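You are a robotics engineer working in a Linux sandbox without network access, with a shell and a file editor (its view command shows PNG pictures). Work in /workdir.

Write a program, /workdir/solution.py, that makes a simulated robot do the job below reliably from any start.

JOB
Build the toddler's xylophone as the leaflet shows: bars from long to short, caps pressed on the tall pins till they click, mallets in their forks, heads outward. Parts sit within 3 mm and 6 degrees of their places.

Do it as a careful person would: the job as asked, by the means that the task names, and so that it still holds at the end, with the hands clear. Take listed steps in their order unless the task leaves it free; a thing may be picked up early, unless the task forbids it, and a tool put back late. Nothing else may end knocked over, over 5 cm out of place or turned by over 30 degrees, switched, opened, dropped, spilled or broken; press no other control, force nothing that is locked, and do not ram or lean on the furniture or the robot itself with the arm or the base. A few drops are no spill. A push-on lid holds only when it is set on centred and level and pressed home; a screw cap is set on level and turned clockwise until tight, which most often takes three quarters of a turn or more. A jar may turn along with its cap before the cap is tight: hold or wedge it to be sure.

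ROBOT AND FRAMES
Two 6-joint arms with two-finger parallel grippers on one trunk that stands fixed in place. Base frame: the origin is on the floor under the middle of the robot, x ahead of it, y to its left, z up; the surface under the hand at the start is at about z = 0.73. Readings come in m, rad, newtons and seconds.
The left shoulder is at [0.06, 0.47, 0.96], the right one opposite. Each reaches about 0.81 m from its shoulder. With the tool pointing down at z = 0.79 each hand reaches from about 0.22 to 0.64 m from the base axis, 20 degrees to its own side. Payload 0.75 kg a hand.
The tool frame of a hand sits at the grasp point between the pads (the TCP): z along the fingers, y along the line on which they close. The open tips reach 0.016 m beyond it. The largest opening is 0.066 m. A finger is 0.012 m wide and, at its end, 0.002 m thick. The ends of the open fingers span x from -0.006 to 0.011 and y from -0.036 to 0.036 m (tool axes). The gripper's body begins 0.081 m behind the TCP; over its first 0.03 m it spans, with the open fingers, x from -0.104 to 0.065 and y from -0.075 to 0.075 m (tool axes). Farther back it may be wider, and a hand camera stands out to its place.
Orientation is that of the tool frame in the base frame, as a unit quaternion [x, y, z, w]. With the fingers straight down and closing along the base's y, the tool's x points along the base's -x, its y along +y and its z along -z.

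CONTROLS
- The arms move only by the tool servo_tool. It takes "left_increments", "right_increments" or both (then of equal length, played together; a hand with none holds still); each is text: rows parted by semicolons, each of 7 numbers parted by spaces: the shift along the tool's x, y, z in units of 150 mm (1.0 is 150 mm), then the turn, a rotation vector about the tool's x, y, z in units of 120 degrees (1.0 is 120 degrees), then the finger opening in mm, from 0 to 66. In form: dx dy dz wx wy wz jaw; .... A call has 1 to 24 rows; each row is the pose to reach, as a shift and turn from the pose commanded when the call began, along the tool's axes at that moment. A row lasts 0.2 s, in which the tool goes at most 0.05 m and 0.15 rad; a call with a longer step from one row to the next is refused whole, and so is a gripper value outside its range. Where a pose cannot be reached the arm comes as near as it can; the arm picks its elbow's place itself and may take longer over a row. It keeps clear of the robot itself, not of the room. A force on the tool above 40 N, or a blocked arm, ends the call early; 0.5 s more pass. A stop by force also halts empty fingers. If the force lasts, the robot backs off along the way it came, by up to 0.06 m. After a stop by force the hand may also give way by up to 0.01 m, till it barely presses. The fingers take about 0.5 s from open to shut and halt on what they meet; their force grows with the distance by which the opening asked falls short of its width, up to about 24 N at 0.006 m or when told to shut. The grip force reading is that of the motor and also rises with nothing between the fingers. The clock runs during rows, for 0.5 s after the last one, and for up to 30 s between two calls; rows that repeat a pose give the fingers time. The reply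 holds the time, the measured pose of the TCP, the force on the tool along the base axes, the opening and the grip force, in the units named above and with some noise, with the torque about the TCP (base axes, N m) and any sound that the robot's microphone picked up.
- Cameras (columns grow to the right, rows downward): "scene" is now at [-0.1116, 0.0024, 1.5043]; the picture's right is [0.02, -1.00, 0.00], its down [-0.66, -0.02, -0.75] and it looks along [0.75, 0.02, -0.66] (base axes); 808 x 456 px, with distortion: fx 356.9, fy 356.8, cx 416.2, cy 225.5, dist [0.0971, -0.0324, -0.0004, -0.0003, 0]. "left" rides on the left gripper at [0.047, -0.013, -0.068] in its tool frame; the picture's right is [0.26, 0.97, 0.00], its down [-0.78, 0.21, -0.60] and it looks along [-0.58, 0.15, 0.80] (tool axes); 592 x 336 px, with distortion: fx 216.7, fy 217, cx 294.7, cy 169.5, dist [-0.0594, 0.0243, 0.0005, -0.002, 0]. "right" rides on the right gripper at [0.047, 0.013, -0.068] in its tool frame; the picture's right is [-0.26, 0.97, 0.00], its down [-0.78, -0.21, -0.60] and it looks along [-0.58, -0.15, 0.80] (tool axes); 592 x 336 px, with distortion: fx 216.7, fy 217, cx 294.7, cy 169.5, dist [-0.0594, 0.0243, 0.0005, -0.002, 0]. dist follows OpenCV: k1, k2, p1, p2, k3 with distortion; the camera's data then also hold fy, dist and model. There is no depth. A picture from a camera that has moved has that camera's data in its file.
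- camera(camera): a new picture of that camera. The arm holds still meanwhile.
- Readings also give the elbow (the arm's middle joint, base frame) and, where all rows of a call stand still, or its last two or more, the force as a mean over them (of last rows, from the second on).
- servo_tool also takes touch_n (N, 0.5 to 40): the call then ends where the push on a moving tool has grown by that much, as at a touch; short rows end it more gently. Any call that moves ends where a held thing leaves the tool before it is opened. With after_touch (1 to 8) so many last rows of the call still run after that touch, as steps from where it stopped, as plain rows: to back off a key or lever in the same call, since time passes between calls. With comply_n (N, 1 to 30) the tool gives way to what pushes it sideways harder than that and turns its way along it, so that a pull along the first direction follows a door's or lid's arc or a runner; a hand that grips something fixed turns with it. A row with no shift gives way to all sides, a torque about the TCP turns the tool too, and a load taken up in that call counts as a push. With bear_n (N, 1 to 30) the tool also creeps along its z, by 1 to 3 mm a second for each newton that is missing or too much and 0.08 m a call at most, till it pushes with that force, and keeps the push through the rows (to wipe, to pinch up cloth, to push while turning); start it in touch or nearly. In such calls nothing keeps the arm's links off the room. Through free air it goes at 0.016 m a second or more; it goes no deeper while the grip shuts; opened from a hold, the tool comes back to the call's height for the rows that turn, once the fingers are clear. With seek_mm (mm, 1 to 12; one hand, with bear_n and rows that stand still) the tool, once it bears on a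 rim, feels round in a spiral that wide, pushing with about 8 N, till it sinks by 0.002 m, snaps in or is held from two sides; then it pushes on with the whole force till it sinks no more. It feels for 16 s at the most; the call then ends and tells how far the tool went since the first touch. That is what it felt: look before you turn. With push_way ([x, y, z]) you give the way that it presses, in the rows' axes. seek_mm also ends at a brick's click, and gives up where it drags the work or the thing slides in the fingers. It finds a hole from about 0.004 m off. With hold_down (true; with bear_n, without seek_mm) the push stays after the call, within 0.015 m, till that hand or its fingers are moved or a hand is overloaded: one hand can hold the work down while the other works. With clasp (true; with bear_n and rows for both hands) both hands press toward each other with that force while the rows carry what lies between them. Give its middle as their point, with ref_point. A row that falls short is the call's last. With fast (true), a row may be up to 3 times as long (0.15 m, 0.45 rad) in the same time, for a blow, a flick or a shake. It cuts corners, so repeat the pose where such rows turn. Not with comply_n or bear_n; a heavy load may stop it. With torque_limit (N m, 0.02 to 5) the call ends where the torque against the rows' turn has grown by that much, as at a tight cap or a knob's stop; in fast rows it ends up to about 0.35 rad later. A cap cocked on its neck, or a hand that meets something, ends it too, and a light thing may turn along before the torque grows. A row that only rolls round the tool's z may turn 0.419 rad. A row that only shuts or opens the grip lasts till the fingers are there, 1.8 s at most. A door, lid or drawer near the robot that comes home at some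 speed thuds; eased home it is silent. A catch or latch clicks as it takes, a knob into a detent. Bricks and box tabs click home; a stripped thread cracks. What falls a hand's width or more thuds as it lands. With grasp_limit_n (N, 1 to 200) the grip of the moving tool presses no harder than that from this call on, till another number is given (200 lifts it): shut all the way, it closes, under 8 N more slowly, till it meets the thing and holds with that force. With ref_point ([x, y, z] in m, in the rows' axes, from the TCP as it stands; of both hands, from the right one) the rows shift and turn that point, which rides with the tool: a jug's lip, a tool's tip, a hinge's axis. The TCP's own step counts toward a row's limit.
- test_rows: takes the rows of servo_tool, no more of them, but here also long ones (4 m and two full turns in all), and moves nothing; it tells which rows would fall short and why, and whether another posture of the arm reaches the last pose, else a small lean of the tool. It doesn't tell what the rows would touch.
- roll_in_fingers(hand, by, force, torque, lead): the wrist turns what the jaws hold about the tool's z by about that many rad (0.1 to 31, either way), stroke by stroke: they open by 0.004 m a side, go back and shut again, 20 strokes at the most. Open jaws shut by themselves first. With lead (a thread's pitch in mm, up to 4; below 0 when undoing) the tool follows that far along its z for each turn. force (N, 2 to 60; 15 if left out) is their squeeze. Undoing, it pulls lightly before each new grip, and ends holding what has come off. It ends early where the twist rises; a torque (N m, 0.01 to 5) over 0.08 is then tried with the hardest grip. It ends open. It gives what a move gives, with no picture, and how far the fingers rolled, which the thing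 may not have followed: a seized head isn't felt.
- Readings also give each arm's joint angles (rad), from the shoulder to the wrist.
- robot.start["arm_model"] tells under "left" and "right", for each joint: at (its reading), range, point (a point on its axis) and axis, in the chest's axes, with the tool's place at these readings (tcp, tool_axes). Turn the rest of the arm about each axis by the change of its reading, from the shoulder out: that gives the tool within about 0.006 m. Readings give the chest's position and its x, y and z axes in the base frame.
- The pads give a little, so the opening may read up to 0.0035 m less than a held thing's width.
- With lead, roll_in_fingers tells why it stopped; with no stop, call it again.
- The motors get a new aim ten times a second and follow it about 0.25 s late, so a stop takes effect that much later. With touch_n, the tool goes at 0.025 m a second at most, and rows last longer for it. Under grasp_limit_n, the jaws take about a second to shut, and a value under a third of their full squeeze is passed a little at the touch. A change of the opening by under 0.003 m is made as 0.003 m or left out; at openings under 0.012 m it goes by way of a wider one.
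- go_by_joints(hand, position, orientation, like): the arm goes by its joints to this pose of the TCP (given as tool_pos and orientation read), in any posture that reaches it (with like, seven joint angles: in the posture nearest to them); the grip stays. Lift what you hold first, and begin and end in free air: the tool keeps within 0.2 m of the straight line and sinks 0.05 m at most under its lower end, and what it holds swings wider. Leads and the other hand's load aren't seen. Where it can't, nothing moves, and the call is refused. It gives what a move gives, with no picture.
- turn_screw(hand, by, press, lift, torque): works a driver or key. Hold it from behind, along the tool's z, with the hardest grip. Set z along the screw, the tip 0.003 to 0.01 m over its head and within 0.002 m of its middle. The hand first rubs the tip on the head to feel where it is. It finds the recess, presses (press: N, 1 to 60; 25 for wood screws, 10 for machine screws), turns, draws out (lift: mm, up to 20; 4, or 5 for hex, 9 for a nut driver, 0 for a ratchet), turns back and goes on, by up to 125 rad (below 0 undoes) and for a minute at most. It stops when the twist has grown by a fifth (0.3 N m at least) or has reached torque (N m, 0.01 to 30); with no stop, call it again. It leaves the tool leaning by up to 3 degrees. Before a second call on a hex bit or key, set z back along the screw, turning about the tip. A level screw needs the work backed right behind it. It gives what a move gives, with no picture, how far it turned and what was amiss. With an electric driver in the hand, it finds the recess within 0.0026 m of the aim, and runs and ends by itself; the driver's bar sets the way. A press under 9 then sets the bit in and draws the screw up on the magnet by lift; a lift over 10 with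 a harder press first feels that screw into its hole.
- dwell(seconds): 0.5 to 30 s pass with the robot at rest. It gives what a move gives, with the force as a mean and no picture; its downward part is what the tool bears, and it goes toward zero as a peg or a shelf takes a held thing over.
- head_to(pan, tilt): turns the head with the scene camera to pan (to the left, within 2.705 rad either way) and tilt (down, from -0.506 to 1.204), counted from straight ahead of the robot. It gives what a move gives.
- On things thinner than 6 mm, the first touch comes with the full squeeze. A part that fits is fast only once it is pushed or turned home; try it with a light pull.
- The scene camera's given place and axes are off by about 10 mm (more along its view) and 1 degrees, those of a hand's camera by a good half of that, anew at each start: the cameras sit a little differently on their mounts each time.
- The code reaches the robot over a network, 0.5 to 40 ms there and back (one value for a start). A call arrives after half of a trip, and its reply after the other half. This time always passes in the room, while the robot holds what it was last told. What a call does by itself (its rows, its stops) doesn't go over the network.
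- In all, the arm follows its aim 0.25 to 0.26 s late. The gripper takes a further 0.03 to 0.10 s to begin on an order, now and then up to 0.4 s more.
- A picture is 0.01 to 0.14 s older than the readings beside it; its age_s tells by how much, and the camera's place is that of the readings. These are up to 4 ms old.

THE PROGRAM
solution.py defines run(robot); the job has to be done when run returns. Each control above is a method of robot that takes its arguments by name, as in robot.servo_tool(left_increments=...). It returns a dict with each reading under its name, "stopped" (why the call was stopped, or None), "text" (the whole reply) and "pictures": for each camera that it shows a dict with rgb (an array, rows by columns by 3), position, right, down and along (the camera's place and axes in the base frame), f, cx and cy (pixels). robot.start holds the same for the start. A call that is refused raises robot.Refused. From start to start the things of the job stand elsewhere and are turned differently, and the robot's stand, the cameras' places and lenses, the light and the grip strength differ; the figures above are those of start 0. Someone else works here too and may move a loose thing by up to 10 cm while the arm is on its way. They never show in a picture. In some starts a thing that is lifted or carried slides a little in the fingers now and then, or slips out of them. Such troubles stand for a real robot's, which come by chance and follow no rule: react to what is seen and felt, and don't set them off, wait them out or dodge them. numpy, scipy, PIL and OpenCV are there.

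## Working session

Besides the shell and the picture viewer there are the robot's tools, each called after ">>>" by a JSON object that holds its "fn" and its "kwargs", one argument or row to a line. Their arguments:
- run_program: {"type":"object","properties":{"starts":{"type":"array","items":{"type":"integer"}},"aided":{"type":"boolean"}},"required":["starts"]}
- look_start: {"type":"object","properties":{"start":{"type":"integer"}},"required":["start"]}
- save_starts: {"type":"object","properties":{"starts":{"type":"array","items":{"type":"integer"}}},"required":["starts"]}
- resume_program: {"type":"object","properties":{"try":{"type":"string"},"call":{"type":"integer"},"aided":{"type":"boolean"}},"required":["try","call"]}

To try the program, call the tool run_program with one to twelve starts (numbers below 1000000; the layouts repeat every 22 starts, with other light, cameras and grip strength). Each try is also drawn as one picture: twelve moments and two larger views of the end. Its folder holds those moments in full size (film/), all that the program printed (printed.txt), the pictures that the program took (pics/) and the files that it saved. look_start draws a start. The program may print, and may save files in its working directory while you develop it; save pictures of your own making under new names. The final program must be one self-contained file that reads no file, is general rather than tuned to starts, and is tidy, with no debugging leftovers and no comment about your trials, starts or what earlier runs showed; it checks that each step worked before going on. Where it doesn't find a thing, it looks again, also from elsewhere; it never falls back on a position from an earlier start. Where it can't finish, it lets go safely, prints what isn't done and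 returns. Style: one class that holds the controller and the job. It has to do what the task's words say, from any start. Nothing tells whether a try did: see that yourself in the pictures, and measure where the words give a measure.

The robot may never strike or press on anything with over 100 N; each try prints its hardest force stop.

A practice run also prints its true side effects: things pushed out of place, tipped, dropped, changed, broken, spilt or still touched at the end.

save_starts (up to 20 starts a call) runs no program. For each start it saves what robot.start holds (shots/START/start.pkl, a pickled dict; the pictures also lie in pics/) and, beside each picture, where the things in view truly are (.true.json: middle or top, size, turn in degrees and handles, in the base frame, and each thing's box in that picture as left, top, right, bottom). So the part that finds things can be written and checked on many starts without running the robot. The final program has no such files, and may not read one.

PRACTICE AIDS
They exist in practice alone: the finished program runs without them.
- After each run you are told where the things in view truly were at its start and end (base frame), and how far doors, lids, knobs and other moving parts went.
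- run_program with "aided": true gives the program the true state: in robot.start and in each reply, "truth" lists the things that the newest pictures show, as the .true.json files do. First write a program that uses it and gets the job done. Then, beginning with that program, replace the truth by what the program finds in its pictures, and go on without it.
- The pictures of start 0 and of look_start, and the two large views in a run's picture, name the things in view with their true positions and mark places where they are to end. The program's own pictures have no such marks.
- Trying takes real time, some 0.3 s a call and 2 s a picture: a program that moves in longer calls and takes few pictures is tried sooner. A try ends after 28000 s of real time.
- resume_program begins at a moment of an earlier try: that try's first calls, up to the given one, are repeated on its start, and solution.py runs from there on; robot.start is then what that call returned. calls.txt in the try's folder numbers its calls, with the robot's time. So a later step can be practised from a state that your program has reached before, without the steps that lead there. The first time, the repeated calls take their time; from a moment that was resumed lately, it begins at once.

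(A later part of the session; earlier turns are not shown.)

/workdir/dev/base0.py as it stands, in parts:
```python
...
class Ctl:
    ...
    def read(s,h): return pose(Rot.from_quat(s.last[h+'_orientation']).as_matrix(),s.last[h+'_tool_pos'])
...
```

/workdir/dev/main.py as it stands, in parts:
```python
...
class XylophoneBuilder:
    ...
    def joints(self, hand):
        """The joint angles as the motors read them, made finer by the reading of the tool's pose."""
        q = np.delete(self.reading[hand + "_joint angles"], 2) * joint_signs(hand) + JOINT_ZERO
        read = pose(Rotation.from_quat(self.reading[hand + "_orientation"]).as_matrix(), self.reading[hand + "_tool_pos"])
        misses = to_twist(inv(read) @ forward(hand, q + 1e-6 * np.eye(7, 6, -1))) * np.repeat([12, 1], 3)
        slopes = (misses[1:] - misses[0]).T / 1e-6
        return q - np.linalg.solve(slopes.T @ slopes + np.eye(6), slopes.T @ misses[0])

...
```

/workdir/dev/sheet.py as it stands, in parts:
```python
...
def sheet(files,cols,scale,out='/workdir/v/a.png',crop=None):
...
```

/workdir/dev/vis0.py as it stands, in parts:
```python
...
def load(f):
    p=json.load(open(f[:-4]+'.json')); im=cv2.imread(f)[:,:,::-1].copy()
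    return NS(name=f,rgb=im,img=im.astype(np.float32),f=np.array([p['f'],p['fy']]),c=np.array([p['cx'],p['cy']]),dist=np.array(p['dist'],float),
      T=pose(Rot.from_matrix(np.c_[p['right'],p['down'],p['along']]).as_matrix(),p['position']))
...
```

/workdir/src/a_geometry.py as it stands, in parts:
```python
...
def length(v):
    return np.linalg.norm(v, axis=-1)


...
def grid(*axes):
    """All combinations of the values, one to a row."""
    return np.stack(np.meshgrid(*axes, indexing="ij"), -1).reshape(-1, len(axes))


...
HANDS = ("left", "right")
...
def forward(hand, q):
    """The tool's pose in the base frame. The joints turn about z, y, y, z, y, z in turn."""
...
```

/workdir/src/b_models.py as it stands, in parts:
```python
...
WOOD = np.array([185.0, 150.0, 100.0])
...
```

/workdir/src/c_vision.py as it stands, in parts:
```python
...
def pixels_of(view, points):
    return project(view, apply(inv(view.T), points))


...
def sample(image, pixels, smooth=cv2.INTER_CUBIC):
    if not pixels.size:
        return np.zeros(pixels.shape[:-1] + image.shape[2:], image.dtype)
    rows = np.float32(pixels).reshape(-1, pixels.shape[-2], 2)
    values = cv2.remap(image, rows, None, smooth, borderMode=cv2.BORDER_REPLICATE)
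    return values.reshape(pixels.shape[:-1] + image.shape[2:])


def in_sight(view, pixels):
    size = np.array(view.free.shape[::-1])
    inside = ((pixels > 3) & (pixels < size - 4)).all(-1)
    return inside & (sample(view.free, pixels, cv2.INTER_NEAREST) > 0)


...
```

```bash
cd /workdir && for f in dev/dev.py dev/off.py dev/cal.py dev/t13.py dev/x2.py dev/x3.py dev/sheet.py dev/plot.py dev/t7.py; do echo "#### $f"; cat $f; done; ls shots/0 shots/0/pics; ls runs/011_start0 runs/008_start0
```

```text
#### dev/dev.py
import pickle, time
np.set_printoptions(linewidth=200,suppress=True,precision=1)
def show(T): x=to_twist(T); return np.r_[x[:3]*1000,np.degrees(x[3:])]
class Dev(XylophoneBuilder):
    def __init__(s,r): s.log=[('start',{},r.start,None,0)]; super().__init__(r)
    def call(s,c,**k):
        t=time.time(); r=super().call(c,**k); s.log.append((c,k,r,{h:s.command[h].copy() for h in HANDS},time.time()-t))
        if r.get('stopped'): print('STOPPED',c,r['stopped'])
        return r
    def save(s): pickle.dump(s.log[1:],open('log.pkl','wb'))
#### dev/off.py
exec(open('/workdir/dev/main.py').read())
import pickle,sys,time,glob,json
sys.path.insert(0,'/workdir/dev'); from sheet import sheet
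np.set_printoptions(linewidth=220,suppress=True,precision=1)
def show(T): x=to_twist(T); return np.r_[x[:3]*1000,np.degrees(x[3:])]
def replay(run):
    L=pickle.load(open(run+'/log.pkl','rb')); s=XylophoneBuilder(SimpleNamespace(start=L[0][2])); V=[]
    for i,l in enumerate(L):
        if 'left_tool_pos' in l[2]: s.reading=l[2]
        if l[0]=='camera' and l[1]['camera']!='scene':
            s.robot.camera=lambda camera:l[2]; v=s.look(l[1]['camera']); v.n=i+1; V.append(v)
    return s,V
def draw(v,outs,k=2,boxes=()):
    im=cv2.resize(np.uint8(np.clip(v.image[:,:,::-1],0,255)),None,fx=k,fy=k,interpolation=cv2.INTER_CUBIC)
    c,_=cv2.findContours(cv2.resize(v.free,None,fx=k,fy=k,interpolation=0),cv2.RETR_LIST,cv2.CHAIN_APPROX_NONE); cv2.drawContours(im,c,-1,(255,0,255),1)
    for o,T in outs:
        r,p,n=traced(v,o,T,boxes)
        for u in p[in_sight(v,p)]: cv2.circle(im,tuple(np.int32(np.round(((u+.5)*k-.5)*16))),16,(0,255,0),-1,cv2.LINE_AA,4)
    cv2.putText(im,str(getattr(v,'n','')),(4,16),0,.6,(0,255,255),1)
    return im
#### dev/cal.py
exec(open('/workdir/dev/off.py').read())
import os
out={}
for run in sorted(glob.glob('runs/008_start*')):
    s,V=replay(run); s.state[30:]=[.52,0,0]; t=time.time()
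    for h in HANDS:
        W=[v for v in V if v.hand==h]; s.find_mount(W[:3])
        for v in W: s.cover_fingers(v)
    d0=s.doubt.copy(); sh=[]
    for k,v in enumerate(V): ok=s.sight_frame(v,search=k%7==0) or s.sight_frame(v,search=True); sh.append(int(v.fit.share*100))
    s.doubt=d0; print(sh)
    oks=[s.sight_frame(v) for v in V]; fits=[v.fit.share for v in V]
    for v,ok in zip(V,oks):
        v.ok=ok; del v.fit
        if not ok: v.T=s.tool_at(v.hand,v.q)@s.camera_mount(v.hand)
        p=pixels_of(v,apply(s.frame(),grid(np.arange(-50,-25,5)*MM,np.arange(-170,171,10)*MM,[PLATE_TOP]))); p=p[in_sight(v,p)]
        v.wood=np.median(sample(v.image,p),0) if len(p)>30 else None
        v.image=np.uint8(v.image)
    S=int(run.split('start')[1]); out[S]=(s.state,s.doubt,s.mount,V); print(' '.join('%d,%d,%d'%tuple(v.wood) if v.wood is not None else '-' for v in V)); print(S,[int(x*100) for x in fits],s.state[30:]*[1e3,1e3,57.3],'%.1f'%(time.time()-t))
pickle.dump(out,open('dev/cal.pkl','wb'))
#### dev/t13.py
exec(open('/workdir/dev/off.py').read())
C=pickle.load(open('dev/cal.pkl','rb')); ims=[]
sel=[int(a) for a in sys.argv[1:]]
for S,(st,db,mt,V) in C.items():
    if S==14 or (sel and S not in sel): continue
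    F=flat(st[30],st[31],0,st[32])
    def floor(p):
        x,y,_=apply(inv(F),np.r_[p,0]); return 0 if -.139<x<.203 and abs(y)<.455 else TABLE
    found=[]; t=time.time()
    for k,v in enumerate(V):
        v.image=np.float32(v.image*WOOD/np.median([w.wood for w in V if w.hand==v.hand and w.wood is not None],0))
        v.smooth=cv2.GaussianBlur(v.image,(0,0),1); v.colours=colouring(v.smooth); outs=[]
        ok=lambda p:.2<p[0]<.8 and abs(p[1])<.65 and not (p[0]>st[30]+.21 and abs(p[1]-st[31])<.2)
        for i in range(8):
            o=partial(bar_outline,i)
            for T in bar_guesses(v,i,floor):
                if not ok(T[:3,3]): continue
                f=fit_outline([v],o,T,spread(np.array([8,8,4]),np.array([2,2,5])),(3,2,1.5,1.5),boxes=moved(F,frame_boxes()))
                nm=bar_named(v,i,f.T)
                if f.share>.5 and nm and f.count>30: outs.append((o,f.T)); found.append((BAR_NAMES[i],k,f))
        for c in cap_guesses(v,floor):
            if not ok(c): continue
            T=shift(*c); f=fit_outline([v],cap_outline,T,spread(np.array([6,6,3]),.1),(3,2,1.5,1.5))
            if f.share>.5 and f.count>20 and cap_coloured(v,f.T): outs.append((cap_outline,f.T)); found.append(('cap' if not hole_shown(v,f.T) else 'CAP',k,f))
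        for T in mallet_guesses(v,floor):
            if not ok(T[:3,3]): continue
            f=fit_outline([v],mallet_outline,T,spread(np.array([6,6,3]),np.array([.1,2,4])),(3,2,1.5,1.5))
            if f.share>.5 and f.count>40: outs.append((mallet_outline,f.T)); found.append(('mallet',k,f))
        ims.append(draw(v,outs,1))
    print('start',S,'%.1f s'%(time.time()-t)); G=[]
    for n,k,f in found:
        for g in G:
            if g[0][0].lower()==n.lower() and length(g[0][2].T[:2,3]-f.T[:2,3])<.018: g.append((n,k,f)); break
        else: G.append([(n,k,f)])
    for g in sorted(G,key=lambda g:g[0][0].lower()):
        b=max(g,key=lambda x:x[2].count*x[2].share); print('  ',b[0],b[2].T[:3,3]*1000,' '.join('%d:%d'%(k,100*f.share)+'^'*(n=='CAP') for n,k,f in g))
sheet(ims[:14],3,.9)
#### dev/x2.py
def run(robot):
    s=Dev(robot)
    try:
        s.state[30:]=[.52,0,0]
        s.surroundings=[box(shift(.5,0,0),[1,1,.02]),box(shift(.78,0,.12),[.06,.25,.14]),box(shift(0,0,0),[.19,1,.11])]
        P=lambda h,az,t,x,y,z:pose(leaning(az*DEG*SIDE[h],t*DEG),[x,y*SIDE[h],z])
        s.travel('right',P('right',5,30,.36,.35,.26))
        for h in HANDS:
            for a in [(0,36,.50,.08,.20),(0,36,.53,.07,.12),(-5,50,.45,.10,.14),(-15,15,.50,.14,.15),(0,36,.57,.32,.21),(30,36,.52,.48,.22),(5,30,.36,.35,.26)]:
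                T=P(h,*a); s.travel(h,T); print(h,'%.2f'%leeway(s.joints_for(h,T)),show(inv(T)@s.tool(h)),s.reading['clock']); s.look(h)
        if abs(robot.start['left_tool_pos'][1]-.0478)<.002:
            rng=np.random.default_rng(0)
            for h,a in(('left',(0,38,.55,.035,.12)),('right',(-50,40,.58,.05,.12))):
                T=P(h,*a); s.travel(h,T); pt=np.array([.01,0,.012])
                for d in [(0,0,-.02),(0,0,-.02),(0,0,0)]+[tuple(np.r_[rng.normal(0,.0015,2),z]) for z in(-.004,0,0,-.002,0,0)]+[(0,0,.03),(0,0,-.02),(0,0,-.01)]:
                    T=shift(*d)@T
                    for k in range(4):
                        e=s.glide(h,T,pt); print(h,np.array(d)*1000,k,e*1000,show(inv(T)@s.tool(h))[3:],s.trails[h][:,:3].ravel()*1000,s.reading['clock'])
                        if length(e[:2])<.0004 and abs(e[2])<.001: break
                s.travel(h,P(h,5,30,.36,.35,.26))
    finally: s.save()
#### dev/x3.py
def run(robot):
    s=Dev(robot); out=open('o.txt','w'); rng=np.random.default_rng(0)
    try:
        s.state[30:]=[.52,0,0]
        s.surroundings=[box(shift(.5,0,0),[1,1,.02]),box(shift(.78,0,.12),[.06,.25,.14]),box(shift(0,0,0),[.19,1,.11])]
        P=lambda h,az,t,x,y,z:pose(leaning(az*DEG*SIDE[h],t*DEG),[x,y*SIDE[h],z])
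        s.travel('right',P('right',5,30,.36,.35,.26))
        for h,a in(('left',(0,38,.56,.0,.11)),('left',(0,38,.56,.13,.11)),('right',(0,38,.58,.06,.11))):
            s.travel(h,P(h,*a)); pos=lambda:forward(h,s.joints(h))[:3,3]
            for mode in 'ABCD':
                for i in range(10):
                    c=s.command[h].copy(); C=forward(h,c); up=inverse(h,shift(z=.035)@C)-c; up[5]=(up[5]+np.pi)%(2*np.pi)-np.pi
                    if mode=='A': e=up+[.02,0,0,0,0,0]; f=[.6,1,.7,.4,.2,0,0]
                    if mode=='B': e=np.r_[.02,-.055,-.035,np.sign(up[3:])*.028]; f=[.6,1,.65,.4,.23,.12,.05,0]
                    if mode=='C': e=np.r_[.02,-.065,.035,np.sign(up[3:])*.028]; f=[.6,1,.65,.4,.23,.12,.05,0]
                    if mode=='D': e=np.r_[.024,-.06,-.045,np.sign(up[3:])*.035]; f=[.6,1,.7,.5,.4,.32,.25,.19,.14,.1,.07,.04,.02,0]
                    s.send(h,c+np.outer(f,e)); p1=pos(); d1=s.joints(h)-c
                    s.send(h,np.array([inverse(h,shift(z=-.001*k)@C) for k in range(1,9)])); p2=pos(); s.command[h]
                    print(h,mode,*((p1-C[:3,3])*1000).round(1),*((p2-p1)*1000).round(1),*(d1*1000).round(1),file=out)
                    s.send(h,[c])
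            s.travel(h,P(h,5,30,.36,.35,.26))
    finally: s.save(); out.close()
#### dev/sheet.py
import sys,cv2,numpy as np
def sheet(files,cols,scale,out='/workdir/v/a.png',crop=None):
    ims=[]
    for f in files:
        im=cv2.imread(f) if isinstance(f,str) else f
        if crop: im=im[crop[1]:crop[3],crop[0]:crop[2]]
        im=cv2.resize(im,None,fx=scale,fy=scale,interpolation=cv2.INTER_CUBIC if scale>=1 else cv2.INTER_AREA)
        if isinstance(f,str): cv2.putText(im,f.split('/')[-1][:-4],(4,14),0,0.45,(0,255,255),1)
        ims.append(im)
    h=max(i.shape[0] for i in ims);w=max(i.shape[1] for i in ims)
    S=np.zeros((h*((len(ims)+cols-1)//cols),w*cols,3),np.uint8)
    for k,im in enumerate(ims): S[k//cols*h:k//cols*h+im.shape[0],k%cols*w:k%cols*w+im.shape[1]]=im
    cv2.imwrite(out,S)
if __name__=='__main__': sheet(sys.argv[3:],int(sys.argv[1]),float(sys.argv[2]))
#### dev/plot.py
import cv2,numpy as np
def plot(series,w=430,h=320,lines=False,title=''):
    im=np.full((h,w,3),255,np.uint8); P=np.vstack([np.c_[x,y] for x,y in series]); lo,hi=P.min(0),P.max(0); d=np.maximum(hi-lo,1e-9)
    f=lambda p:np.int32(np.c_[40+(p[:,0]-lo[0])/d[0]*(w-50),h-25-(p[:,1]-lo[1])/d[1]*(h-45)])
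    z=f(np.zeros((1,2)))[0]; cv2.line(im,(int(z[0]),0),(int(z[0]),h),(200,200,200)); cv2.line(im,(0,int(z[1])),(w,int(z[1])),(200,200,200))
    for (x,y),c in zip(series,[(200,0,0),(0,0,220),(0,150,0),(0,140,220),(150,0,150),(0,0,0)]*9):
        u=f(np.c_[x,y])
        if lines: cv2.polylines(im,[u],False,c,1,cv2.LINE_AA)
        for p in u: cv2.circle(im,tuple(map(int,p)),2,c,-1)
    cv2.putText(im,'%s x %.3g..%.3g y %.3g..%.3g'%(title,lo[0],hi[0],lo[1],hi[1]),(4,13),0,.42,(0,0,0),1); return im
#### dev/t7.py
exec(open('/workdir/dev/off.py').read())
s,V=replay('runs/007_start3')
def world(fy,assembled=True):
    F=flat(.517,fy,0,0); B=[box(shift(.5,0,-.05),[1,1,.05])]+moved(F,frame_boxes())
    for k in range(8*assembled):
        B+=moved(F@shift(SLOT_X,SLOT_Y[k],RAIL_TOP+.0055),bar_boxes(k))+moved(F@shift(SLOT_X+HOLE_OFFSET[k],SLOT_Y[k],RAIL_TOP+.019),cap_boxes())
    for y in FORK_Y:
        for g in(1,-1): B+=moved(F,fork_boxes(.1585,g*y,0))
    B.append(box(F@pose(about(EY,15*DEG),[.208,0,0])@shift(.005,0,.13),[.005,.18,.13]))
    return F,B
if __name__=='__main__':
  for fy,h in((-.035,'left'),(.015,'left'),(.015,'right'),(-.035,'right')):
    F,B=world(fy); g=SIDE[h]
    M=F@flat(.1585,g*HEAD_Y,FORK_SEAT,g*np.pi/2); goal=F@flat(FORK_X,g*HEAD_Y,PLATE_TOP+FORK_SEAT,g*np.pi/2)
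    P=np.concatenate([finger_pieces(.022),body_pieces(h)])
    # handle grips
    c=grid(np.arange(-70,-10,3.)*MM,np.arange(-60,61,3.)*DEG,np.arange(-45,46,2.5)*DEG,[0,np.pi])
    G=pose(about(EX,c[:,2])@leaning(c[:,3],c[:,1]),c[:,:1]*EX)@shift(-.003,0,-.011)
    q=s.joints_for(h,M@G); ok=q[:,2]>0.05; ok&=np.minimum(q-JOINT_LOW,JOINT_HIGH-q)[:,[0,1,3,4,5]].min(1)>0
    cl=clearances(P,(M@G)[ok],B); cc=c[ok]; qq=q[ok]
    print(fy,h,ok.sum(),'handle')
    for i in np.argsort(-np.minimum(cl/.002,qq[:,2]/.22))[:4]: print('   ',cc[i]*[1000,57.3,57.3,57.3],'clear %.1f elbow %.2f'%(cl[i]*1000,qq[i,2]),qq[i])
    # head grips
    P=np.concatenate([finger_pieces(.032),body_pieces(h)])
    c=grid(np.arange(-180,180,5.)*DEG,np.arange(-60,61,4.)*DEG,np.arange(-40,41,5)*DEG)
    G=pose(leaning(c[:,0],c[:,1])@about(EX,c[:,2]),[0,0,0])@shift(-.003,0,-.009)
    q=s.joints_for(h,M@G); ok=leeway(q)>0
    cl=clearances(P,(M@G)[ok],B+moved(M,mallet_boxes()[1:])); cc=c[ok]; qq=q[ok]
    print(fy,h,ok.sum(),'head')
    for i in np.argsort(-np.minimum(cl/.002,qq[:,2]/.22))[:4]: print('   ',cc[i]*57.3,'clear %.1f elbow %.2f'%(cl[i]*1000,qq[i,2]),qq[i])
shots/0:
pics
start.pkl

shots/0/pics:
000_left.json
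000_left.png
000_left.true.json
000_right.json
000_right.png
000_right.true.json
000_scene.json
000_scene.png
000_scene.true.json
runs/008_start0:
calls.txt
film
film.png
log.pkl
pics
printed.txt
solution.py

runs/011_start0:
calls.txt
film
film.png
log.pkl
o.txt
pics
printed.txt
solution.py
```

View /workdir/start0/pics/000_scene.png

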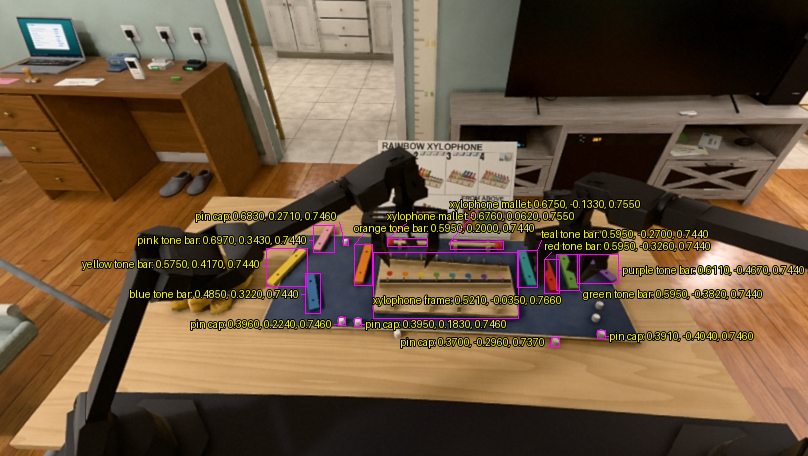

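```bash
cd /workdir && cat shots/0/pics/000_scene.true.json | head -c 2500; echo; python3 dev/t13.py 0 5 8 12 15 17 20 2>&1 | cut -c1-120
```

```text
{"time_s": 0.0, "things": [{"name": "xylophone frame", "centre": [0.521, -0.035, 0.766], "size": [0.37, 0.192, 0.054], "yaw": -90.0, "tilt": 0, "foot_top_z": [0.739, 0.793], "box": [373, 252, 518, 318]}, {"name": "red tone bar", "centre": [0.595, -0.326, 0.744], "size": [0.024, 0.16, 0.011], "yaw": -88.0, "tilt": 0, "foot_top_z": [0.739, 0.75], "box": [544, 259, 559, 293]}, {"name": "orange tone bar", "centre": [0.595, 0.2, 0.744], "size": [0.024, 0.151, 0.011], "yaw": -93.0, "tilt": 0, "foot_top_z": [0.739, 0.75], "box": [354, 244, 372, 285]}, {"name": "yellow tone bar", "centre": [0.575, 0.417, 0.744], "size": [0.024, 0.143, 0.011], "yaw": 69.0, "tilt": 0, "foot_top_z": [0.739, 0.75], "box": [266, 248, 307, 286]}, {"name": "green tone bar", "centre": [0.595, -0.382, 0.744], "size": [0.024, 0.138, 0.011], "yaw": -91.0, "tilt": 0, "foot_top_z": [0.739, 0.75], "box": [556, 254, 579, 290]}, {"name": "teal tone bar", "centre": [0.595, -0.27, 0.744], "size": [0.024, 0.131, 0.011], "yaw": -88.0, "tilt": 0, "foot_top_z": [0.739, 0.75], "box": [517, 250, 537, 287]}, {"name": "blue tone bar", "centre": [0.485, 0.322, 0.744], "size": [0.024, 0.123, 0.011], "yaw": -69.0, "tilt": 0, "foot_top_z": [0.739, 0.75], "box": [305, 273, 320, 313]}, {"name": "purple tone bar", "centre": [0.611, -0.467, 0.744], "size": [0.024, 0.116, 0.011], "yaw": 119.0, "tilt": 0, "foot_top_z": [0.739, 0.75], "box": [577, 254, 618, 283]}, {"name": "pink tone bar", "centre": [0.697, 0.343, 0.744], "size": [0.024, 0.113, 0.011], "yaw": -98.0, "tilt": 0, "foot_top_z": [0.739, 0.75], "box": [313, 225, 334, 252]}, {"name": "xylophone mallet", "centre": [0.676, 0.062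, 0.755], "size": [0.161, 0.026, 0.026], "yaw": 90.0, "tilt": 7, "foot_top_z": [0.74, 0.769], "box": [387, 238, 427, 246]}, {"name": "xylophone mallet", "centre": [0.675, -0.133, 0.755], "size": [0.161, 0.026, 0.026], "yaw": -90.0, "tilt": 7, "foot_top_z": [0.74, 0.769], "box": [450, 241, 503, 249]}, {"name": "pin cap", "centre": [0.683, 0.271, 0.746], "size": [0.016, 0.016, 0.014], "yaw": 70.0, "tilt": 0, "foot_top_z": [0.739, 0.753], "box": [343, 238, 348, 245]}, {"name": "pin cap", "centre": [0.391, -0.404, 0.746], "size": [0.016, 0.016, 0.014], "yaw": -65.0, "tilt": 0, "foot_top_z": [0.739, 0.753], "box": [597, 330, 605, 338]}, {"name": "pin cap", "centre": [0.395, 0.183, 0.746], "size": [0.016, 0.016, 0.014], "yaw": 4.0, "tilt": 0, "foot_top_z": [0.739, 0.753], "box": [354, 318, 361, 326]}, {"name": "pin cap", "centre": [0.37, -0.
start 0 5.9 s
   blue [484.7 321.6   3.5] 0:98 2:100 3:100 4:97 5:99 6:95
   cap [374.7  81.5  -3.8] 0:86 1:55 2:76 3:66 7:68
   cap [392.5 181.1   3. ] 2:81 3:92 4:100 13:72
   cap [393.7 222.3   3. ] 3:94 4:100 5:100 6:100
   cap [681.  269.2   2.7] 4:100 5:100 7:76
   cap [ 369.4 -298.4   -3.7] 11:78 12:68 13:62
   cap [ 389.7 -405.6    1.9] 11:88 12:100 13:90
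   cap [ 433.2 -409.9    2.5] 11:100 12:100 13:100
   cap [ 474.8 -431.1    4.9] 11:86 12:100 13:100
   green [ 592.3 -385.4    2. ] 7:98 10:100 11:98 12:100
   mallet [ 673.  -203.7   14. ] 0:90 7:88 11:93
   mallet [673.7 127.9  12.9] 0:90 4:93 7:91 8:84
   orange [595.1 198.8   4.4] 0:100 1:100 2:98 3:96 4:100 4:100 4:100 6:100 7:100 8:99
   pink [697.3 340.8  -0.6] 4:93 5:100
   purple [ 611.5 -468.7    1.1] 12:99
   red [ 595.2 -328.3    3.7] 0:100 7:100 9:100 10:100 11:100 11:100 12:97
   teal [ 592.6 -272.7    3. ] 0:100 7:100 8:100 9:98 9:98 10:100 11:98 11:98 13:98
   yellow [461.4 136.    3.4] 3:55
   yellow [574.8 416.3   2.9] 5:97
start 12 5.9 s
   blue [714.5 321.1   4. ] 4:66 5:70 7:97
   CAP [350.3  32.7  -7.1] 0:82^ 2:82^ 3:82^ 7:90^ 9:73^
   cap [391.5   0.   -0.6] 0:94 1:85 2:96 7:92 8:90 9:100 13:86
   cap [448.7 287.8   4.3] 4:100 5:100 6:100
   cap [493.1 213.9   4. ] 4:100 5:100 6:100 9:84
   cap [ 483.1 -311.2    3.8] 11:100 12:100 13:98
   cap [ 631.  -478.9    4.5] 11:88 12:100
   cap [ 714.8 -361.2    3. ] 11:96 12:100
   cap [ 718.7 -328.7    3.3] 11:90 12:88
   green [ 445.4 -434.5    2.5] 11:100 12:98 13:96
   mallet [ 678.7 -201.6   14.2] 0:87 7:90 11:92
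   mallet [677.8 131.2  15.7] 4:92 6:89 7:92 8:85
   mallet [ 667.8 -326.8    9.5] 12:61
   orange [599.4 201.    3.8] 0:86 1:100 2:89 3:84 4:91 6:93 7:100 8:98
   pink [622.4 293.3   3.1] 4:87 7:100
   purple [ 567.8 -495.3   -1.2] 12:92
   red [ 598.8 -326.9    3.7] 0:99 7:100 9:100 10:100 11:98 11:98 12:100
   red [ 559.9 -328.6    5.9] 13:61
   teal [ 602.6 -270.1    1.9] 0:98 7:100 7:100 8:100 9:97 10:100 11:98 11:98 13:98
   yellow [440.2  78.    5.7] 3:64
   yellow [542.9 374.8   6.2] 4:91 5:91 6:92 7:100
start 15 5.4 s
   blue [729.9 357.3  -3.7] 4:74 5:74
   cap [393.6  94.4   3.1] 0:90 1:100 2:88 3:88 7:96 10:80 13:72
   cap [ 727.  -262.7    3.3] 0:90 11:90 12:92
   cap [684.6 293.3   4.8] 4:100 5:100 7:100
   cap [713.8 259.3   3.4] 4:94 5:100 7:90
   cap [344.4 298.2  -1.9] 6:94
   cap [ 391.7 -321.3    6. ] 11:86 12:96 13:100
   CAP [ 611.2 -467.3   -2.3] 11:76^ 12:72^
   cap [ 371.3 -261.4   -3.3] 13:96
   green [ 604.5 -332.1    1.9] 0:95 7:100 10:100 11:88 11:88
   mallet [ 679.6 -148.    14.7] 0:87 1:82 11:91
   mallet [678.  185.6  15.5] 0:90 4:93 7:89 8:81
   orange [599.9 253.3   5.4] 0:98 1:100 2:100 3:100 4:92 6:94 7:98
   pink [519.8 385.3   4.2] 4:89 5:89 6:63
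   purple [ 524.2 -439.9    4.2] 12:90
   red [ 603.1 -271.7    4.9] 0:100 7:99 9:95 10:100 11:94 13:83
   teal [ 599.8 -217.     4. ] 0:97 1:100 2:92 7:92 7:93 8:100 9:94 10:100 11:99 13:94
   yellow [653.1 449.    1.3] 4:92 5:92
start 17 5.5 s
   blue [597.3 309.    3. ] 0:97 2:95 3:100 4:94 6:84 7:100
   cap [ 545.7 -328.8    2.8] 0:96 7:80 9:78 10:84 11:96 12:86 13:96
   cap [ 610.7 -317.9    5.3] 0:96 7:94 9:88 11:100 13:100
   cap [367.6 274.9  -5.2] 4:76 5:73 6:100
   cap [436.6 278.4   3. ] 4:96 5:100 6:100
   cap [442.1 354.1   3.3] 4:100 5:100 6:100
   cap [490.2 335.7   4.7] 4:100 5:100 6:100
   cap [ 363.8 -299.1   -4.2] 11:84 13:80
   cap [ 406.4 -285.8    3.1] 11:100 12:100 13:100
   green [ 531.4 -395.     3.8] 7:99 10:100 11:94 12:100 13:91
   mallet [ 671.3 -207.3   14.8] 0:90 7:93 9:87 11:93
   mallet [674.  123.7  13.2] 0:89 4:93 6:90 7:93 8:85 9:88 11:75
   orange [595.1 193.7   4. ] 0:100 1:100 2:99 3:100 4:100 6:96 7:100 8:100 9:96
   pink [594.5 250.6   3.8] 0:100 1:100 2:97 3:100 4:99 6:95 7:99
   purple [ 526.9 -461.8    3.6] 12:98 13:86
   red [ 642.4 -517.5   -1.1] 11:95 11:69 12:95
   teal [ 591.  -277.1    2. ] 0:100 7:100 8:100 9:100 10:100 11:100 13:85
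   yellow [653.2 396.8   4. ] 4:98 5:92
   yellow [437.   -6.1   5.6] 7:52
start 20 4.4 s
   blue [684.  268.2   3. ] 4:95 5:98 7:98
   CAP [356.8  -7.9  -8.1] 0:86^ 2:92^ 7:90^ 9:90^
   cap [405.1 105.3   4.3] 0:100 1:82 2:100 3:92 6:100 13:100
   cap [ 586.7 -324.9    2.7] 0:94 7:82 10:76 11:88 13:100
   cap [403.2 319.6   3.7] 4:88 5:100 6:100
   cap [457.8 296.    3.8] 4:100 5:100 6:100
   cap [ 394.9 -261.6    5.8] 10:100 11:84 12:90 13:100
   cap [ 435.8 -331.6    4.4] 11:100 12:100 13:100
   cap [ 694.7 -344.1    4.7] 11:100 12:100
   green [ 599.8 -384.3    2.5] 11:93 12:99
   mallet [ 679.8 -203.9   15.9] 0:90 1:85 11:93
   mallet [680.5 129.1  14.1] 0:91 4:95 7:89 8:86
   orange [602.6 198.5   4.7] 0:94 1:100 2:96 3:88 4:100 6:97 7:100 8:100
   pink [709.6 356.2   3.8] 4:84 5:74
   purple [ 664.1 -469.3    2.3] 11:95 12:94
   red [ 430.3 -394.4    6.8] 11:89 12:98 13:94
   teal [ 603.8 -271.     2.3] 0:54 7:100 7:100
   teal [ 600.2 -271.9    3.2] 9:94 10:100 11:98 13:79
   yellow [443.   71.1   5.6] 1:60 6:51
   yellow [581.3 418.7   3.9] 5:99
start 5 4.6 s
   blue [703.6 355.2   1.7] 5:61
   cap [385.2  14.    0.7] 0:94 1:100 2:100 7:96 8:100 9:73 13:86
   cap [393.2  89.8   3.7] 0:100 1:91 2:96 3:100 7:77 13:90
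   cap [ 588.9 -348.     2.3] 0:100 7:70 9:100 10:78 11:100
   cap [405.4 341.4   6. ] 4:90 5:96 6:100
   cap [438.5 326.4   3.3] 4:100 5:100 6:100
   cap [ 391.4 -291.8    2.1] 11:86 12:100 13:100
   cap [ 402.5 -420.6    3.7] 11:84 12:100 13:100
   cap [ 502.3 -248.4    4.6] 11:96 12:86 13:100
   green [ 696.8 -350.7    3.9] 11:95 12:99
   mallet [ 676.9 -200.    13.9] 0:86 11:93
   mallet [675.1 131.8  13.2] 0:87 4:93 7:93 8:83
   orange [597.7 201.9   4.2] 0:100 1:100 2:100 3:100 4:100 6:97 7:99 8:100
   pink [598.2 259.8   2.8] 0:100 1:100 2:99 3:100 4:95 6:93 7:100
   purple [ 558.3 -440.3    3.4] 12:100 13:60
   red [ 534.8 -502.1    0.9] 12:91
   teal [ 599.1 -271.     2.5] 0:100 7:100 7:100 8:98 9:97 9:97 10:100 11:97
   teal [ 564.2 -270.5    5.4] 13:50
   yellow [535.  379.5   1.6] 0:98 4:98 5:91 6:97
start 8 4.7 s
   blue [558.1 420.2   2.7] 0:100 5:83 6:84
   cap [ 623.9 -295.     3.8] 0:90 11:100
   cap [484.6 340.1   3.4] 4:100 5:100 6:100 7:92
   cap [692.4 219.6   2. ] 4:98 5:96 7:90
   cap [668.1 360.4   2.4] 4:100 5:100
   cap [677.5 397.7   3. ] 4:92 5:100
   cap [ 467.3 -347.5    3.4] 11:96 12:100 13:100
   cap [ 499.8 -390.5    2.9] 11:100 12:100 13:98
   cap [ 483.8 -433.5    5.4] 12:100 13:100
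   green [ 374.7 -299.5    0.2] 11:78 13:85
   green [ 381.5 -333.5   -0.5] 12:53
   mallet [ 677.6 -192.1   13.6] 0:89 11:96
   mallet [673.3 139.6  11.9] 0:92 2:85 4:97 7:90 8:86
   orange [593.3 208.6   3.8] 0:100 1:100 2:100 3:100 4:100 6:100 7:100 7:100 8:100 8:100
   pink [595.5 265.7   0.9] 0:100 1:100 2:99 3:100 4:100 6:100 7:99
   purple [ 597.4 -497.5   -2.8] 11:96 12:96
   red [ 659.1 -378.6    3.5] 11:100 12:98
   teal [ 572.6 -248.3    3.6] 0:100 7:100 7:100 7:100 8:100 9:96 10:100 11:100 13:85
   yellow [439.6  31.2   7.4] 0:58
   yellow [457.5 144.2  11. ] 2:51
   yellow [416.1 350.1   3.4] 4:100 5:93 6:97
```

```bash
cd /workdir && python3 -c "
import numpy as np
np.set_printoptions(linewidth=200,suppress=True,precision=1)
L=[l.split() for l in open('runs/011_start0/o.txt')]
A=np.array([l[2:] for l in L],float).reshape(-1,10,12)
for k,a in enumerate(A):
    print(L[k*10][:2],'mean',a[1:].mean(0)); print('              sd  ',a[1:].std(0))
"; head -12 runs/011_start0/calls.txt | cut -c1-200; cat runs/011_start0/printed.txt | head -20 | cut -c1-200
```

```text
['left', 'A'] mean [  0.6   8.7 -13.5  -1.    0.3  -9.1   9.3  26.7 -19.   -8.3  28.1  17. ]
              sd   [ 3.2  5.6 11.9  1.1  1.4  5.5  8.7 18.5 28.   6.4 28.7 18.1]
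['left', 'B'] mean [  6.9  16.8   9.9  -0.7  -0.3  -8.7  24.8 -14.8 -12.6 -16.4  51.5  36.5]
              sd   [ 0.9  1.   6.8  1.   1.3  7.   1.1 12.7 31.5  3.9 16.2  9.8]
['left', 'C'] mean [  7.1  16.7  15.4  -0.5  -0.4  -9.7  25.7 -25.4  -9.2 -19.3  52.9  40.5]
              sd   [ 0.9  1.   4.7  0.8  1.3  6.5  1.   7.3 26.5  3.7 13.1  7.6]
['left', 'D'] mean [  7.4  16.7  15.3  -1.   -0.1 -12.8  25.  -17.5 -23.9 -17.2  60.5  37.2]
              sd   [ 0.5  0.5  4.1  1.2  1.3  5.3  1.2 10.7 22.4  3.3 11.3  6.9]
['left', 'A'] mean [  5.9  15.   25.2  -0.3  -0.5  -7.8  25.2 -44.6 -14.1 -54.6  56.6  70.4]
              sd   [0.9 0.6 0.5 0.8 0.4 0.8 1.6 2.6 4.8 2.5 3.8 3.2]
['left', 'B'] mean [  6.   15.2  25.2  -0.7  -0.4  -7.9  25.6 -46.9  -8.1 -48.5  49.2  63.9]
              sd   [0.8 0.5 1.  0.6 0.6 1.2 1.6 2.6 4.8 5.6 1.8 4.8]
['left', 'C'] mean [  2.7  18.1  20.    1.5  -2.1  -5.   26.2 -46.8   3.4 -55.9  54.2  71.4]
              sd   [0.6 0.9 1.3 0.3 0.7 1.2 1.6 1.7 2.3 4.5 3.  6.3]
['left', 'D'] mean [  6.   15.3  25.   -0.4  -0.6  -7.4  26.2 -46.3  -9.9 -53.3  51.1  66.2]
              sd   [0.4 0.4 0.5 0.5 0.5 0.7 1.1 1.2 2.5 4.4 2.7 3.1]
['right', 'A'] mean [ -4.7   1.4 -10.1   0.   -0.8  -8.6   5.6  12.5   2.9   7.1   3.5  -7.6]
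              sd   [0.6 0.8 1.3 0.7 0.8 1.8 1.1 2.2 5.6 1.8 3.3 2.5]
['right', 'B'] mean [-4.9  1.6 -9.8  0.2 -0.8 -8.2  6.1 10.9  5.6  5.8  1.  -3.9]
              sd   [0.8 0.6 1.8 0.6 0.6 2.5 0.9 4.4 8.1 3.7 6.4 4.1]
['right', 'C'] mean [ -6.9  -0.1 -14.2   2.2   0.6  -3.5   5.9  11.8  14.   10.2   3.7  -9.2]
              sd   [0.6 0.4 0.6 0.4 0.6 1.3 0.9 2.7 5.9 3.2 3.5 3.7]
['right', 'D'] mean [ -5.6   0.5 -12.1   0.4  -0.2  -7.3   5.6  11.9   9.4   6.2   2.4  -2.1]
              sd   [0.8 0.6 1.7 0.6 1.  2.3 1.2 2.5 3.8 2.4 5.1 4.4]
1 0.8 s go_by_joints
2 4.5 s servo_tool
3 5.3 s go_by_joints
4 9.0 s servo_tool
5 10.9 s servo_tool
6 13.1 s servo_tool
7 13.8 s servo_tool
8 15.7 s servo_tool
9 17.9 s servo_tool
10 18.6 s servo_tool
11 20.5 s servo_tool
12 22.7 s servo_tool
```

```bash
cd /workdir && cat > dev/t14.py <<'E'
exec(open('/workdir/dev/off.py').read())
import warnings; warnings.simplefilter('ignore')
C=pickle.load(open('dev/cal.pkl','rb')); ims=[]
for S,(st,db,mt,V) in C.items():
    if S==14: continue
    xs,ys=np.arange(.9,.15,-.004),np.arange(.8,-.8,-.004); P=grid(xs,ys,[0]); L=[]
    for v in V:
        im=np.float32(v.image*WOOD/np.median([w.wood for w in V if w.hand==v.hand and w.wood is not None],0))
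        p=pixels_of(v,P).reshape(len(xs),-1,2); ok=in_sight(v,p)&(length(P[:,:2]-v.T[:2,3])<1.3*v.T[2,3]).reshape(len(xs),-1)
        L.append(np.where(ok[...,None],sample(im,p,cv2.INTER_LINEAR),np.nan))
    M=np.nan_to_num(np.nanmedian(L,0)); ims.append(np.uint8(np.clip(M[...,::-1],0,255)))
    print(S,M[90:100,125:135].mean((0,1)),M[150:160,105:135].mean((0,1)))
sheet(ims,3,1.3)
E
python3 dev/t14.py
```

```text
0 [55.2 62.9 75.4] [209.8 162.4 100. ]
11 [63.8 53.5 53.1] [199.4 154.   96.3]
12 [52.8 60.9 71.3] [209.3 162.  100.7]
15 [66.9 66.  70.2] [209.9 163.2 100.5]
17 [59.2 63.2 72.6] [195.1 151.   95.6]
2 [79.4 76.1 76.8] [193.8 161.5 101.8]
20 [59.3 69.7 82.4] [192.3 147.8  89.7]
5 [71.5 74.1 80.2] [201.9 157.2  98.3]
8 [72.  70.2 75.5] [212.3 163.6  99.4]
```

View /workdir/v/a.png

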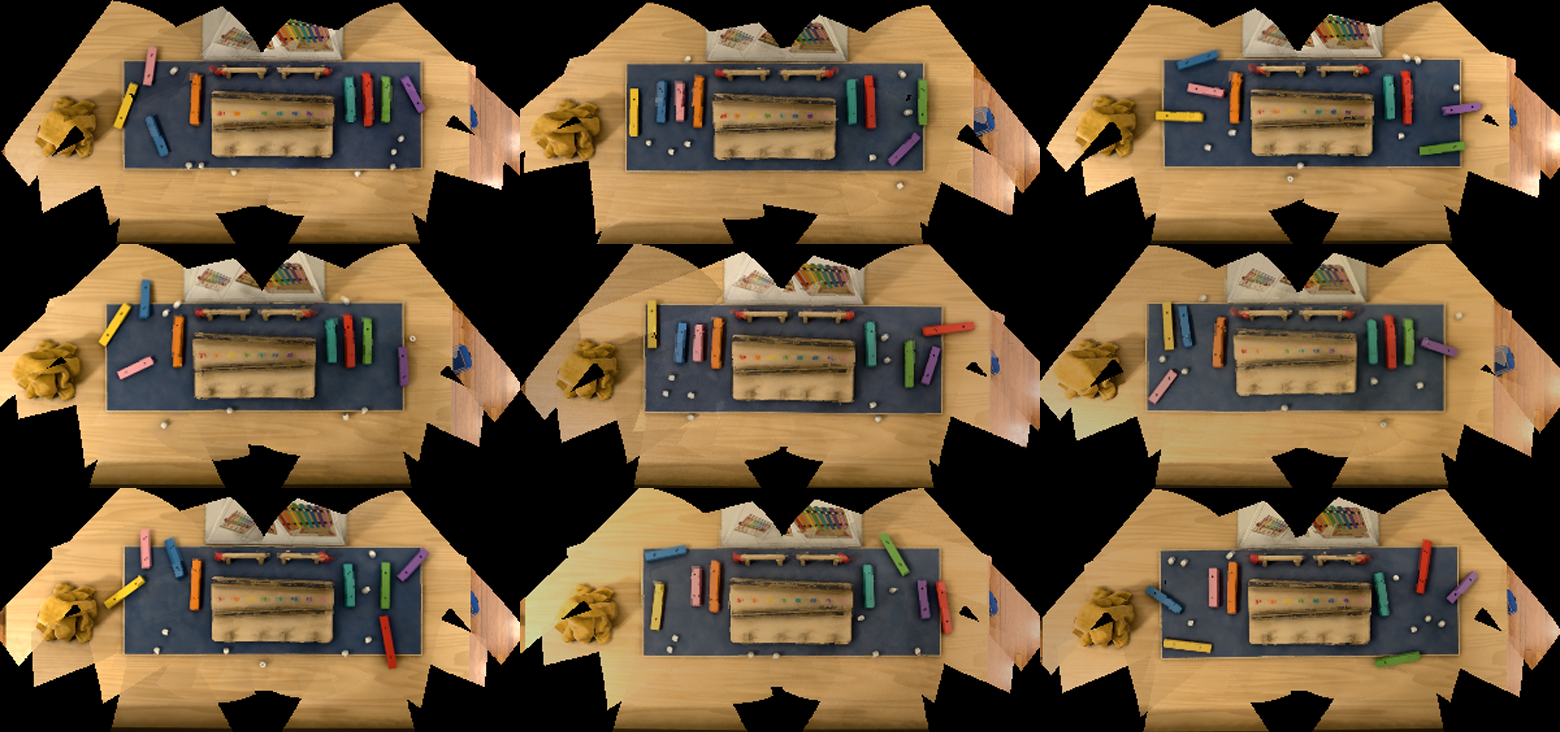

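```bash
cd /workdir && cat > dev/t15.py <<'E'
exec(open('/workdir/dev/off.py').read())
np.set_printoptions(precision=2)
for run in ['runs/011_start0','runs/010_start0','runs/008_start5','runs/008_start8','runs/008_start20']:
  L=pickle.load(open(run+'/log.pkl','rb')); s=XylophoneBuilder(SimpleNamespace(start=L[0][2]))
  for h in HANDS:
    X=[];Y=[];Q=[]
    for l in L:
        if l[0]=='servo_tool' and h+'_increments' in l[1]:
            s.reading=l[2]; q=s.joints(h); T=forward(h,q+1e-6*np.eye(7,6,-1))
            J=np.c_[(T[1:,:3,3]-T[0,:3,3]),Rotation.from_matrix(T[1:,:3,:3]@T[0,:3,:3].T).as_rotvec()]/1e-6
            tau=J@np.r_[l[2][h+'_contact_force'],l[2][h+'_torque']]
            X.append(q); Y.append(tau)
    idx=[i for i,l in enumerate(L) if l[0]=='servo_tool' and h+'_increments' in l[1]]
    C=np.array([L[i+1][3][h] if i+1<len(L) else L[i][3][h] for i in idx]); X=np.array(X);Y=np.array(Y)
    if len(X)<5: continue
    D=X-C; ok=abs(D).max(1)<.04
    if ok.sum()<5: continue
    print(run,h,ok.sum(),[ '%.0f(r%.2f)'%(np.polyfit(D[ok,j],Y[ok,j],1)[0],np.corrcoef(D[ok,j],Y[ok,j])[0,1]) for j in range(6)], Y[ok].std(0))
print(L[3][2]['text'] if 'text' in L[3][2] else L[3][2].keys()); print(L[2][2].keys())
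E
python3 dev/t15.py
```

```text
runs/011_start0 left 31 ['-2(r-0.06)', '-0(r-0.01)', '2(r0.06)', '-2(r-0.11)', '-1(r-0.02)', '-0(r-0.10)'] [0.45 0.61 0.66 0.12 0.72 0.03]
runs/011_start0 right 122 ['12(r0.04)', '44(r0.51)', '36(r0.41)', '-3(r-0.12)', '19(r0.26)', '1(r0.24)'] [0.41 0.51 0.56 0.11 0.36 0.03]
runs/010_start0 left 101 ['-11(r-0.04)', '60(r0.79)', '23(r0.48)', '-22(r-0.53)', '-2(r-0.03)', '3(r0.56)'] [0.35 0.7  0.52 0.12 0.24 0.03]
runs/008_start5 left 7 ['-23(r-0.39)', '26(r0.43)', '52(r0.61)', '-5(r-0.44)', '11(r0.12)', '2(r0.62)'] [0.34 0.6  0.93 0.06 0.59 0.03]
runs/008_start5 right 8 ['41(r0.59)', '14(r0.74)', '49(r0.79)', '-1(r-0.04)', '-81(r-0.60)', '0(r0.06)'] [0.32 0.2  0.74 0.09 0.57 0.03]
runs/008_start8 left 7 ['65(r0.57)', '21(r0.54)', '64(r0.84)', '-4(r-0.28)', '-94(r-0.70)', '3(r0.82)'] [0.49 0.46 0.89 0.11 0.63 0.03]
runs/008_start8 right 8 ['-27(r-0.29)', '-2(r-0.09)', '69(r0.90)', '5(r0.18)', '-28(r-0.29)', '5(r0.65)'] [0.33 0.2  0.81 0.1  0.53 0.03]
runs/008_start20 left 7 ['-15(r-0.20)', '0(r0.01)', '93(r0.92)', '-7(r-0.15)', '-16(r-0.15)', '3(r0.67)'] [0.34 0.33 0.92 0.14 0.56 0.02]
runs/008_start20 right 8 ['27(r0.71)', '16(r0.48)', '60(r0.78)', '-4(r-0.19)', '-68(r-0.59)', '3(r0.63)'] [0.18 0.37 0.93 0.11 0.6  0.03]
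clock: 9.0
left_tool_pos: [0.5008, 0.0815, 0.9369]
left_orientation: [0.951, 0.0, 0.309, -0.001]
left_contact_force: [0.1, -0.4, 1.1]
left_torque: [0.01, 0.03, 0.04]
left_grip_width: 0.066
left_gripper_force: 0.0
left_joint angles: [0.878, 0.588, 0.0, 1.246, -0.585, 0.962, -2.007]
left_elbow: [0.198, 0.3042, 1.1759]
right_tool_pos: [0.3607, -0.3506, 0.9993]
right_orientation: [0.964, -0.04, 0.261, 0.012]
right_contact_force: [1.7, 1.3, -0.1]
right_torque: [0.02, 0.03, -0.04]
right_grip_width: 0.066
right_gripper_force: 0.1
right_joint angles: [0.569, -0.354, 0.0, 2.231, -0.414, 0.874, -2.286]
right_elbow: [0.019, -0.4959, 1.262]
left joints allow a turn about the tool's z of: [1.047, -5.061]
chest position: [-0.0, 0.0002, 0.9601]
chest axes: [[1.0, 0.0, 0.0], [0.0, 1.0, 0.0], [0.0, 0.0, 1.0]]
head pan, tilt: [0.14, 0.74]
dict_keys(['stopped', 'text', 'clock', 'left_tool_pos', 'left_orientation', 'left_contact_force', 'left_torque', 'left_grip_width', 'left_gripper_force', 'left_joint angles', 'left_elbow', 'right_tool_pos', 'right_orientation', 'right_contact_force', 'right_torque', 'right_grip_width', 'right_gripper_force', 'right_joint angles', 'right_elbow', 'chest position', 'chest axes', 'head pan, tilt', 'pictures'])
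```

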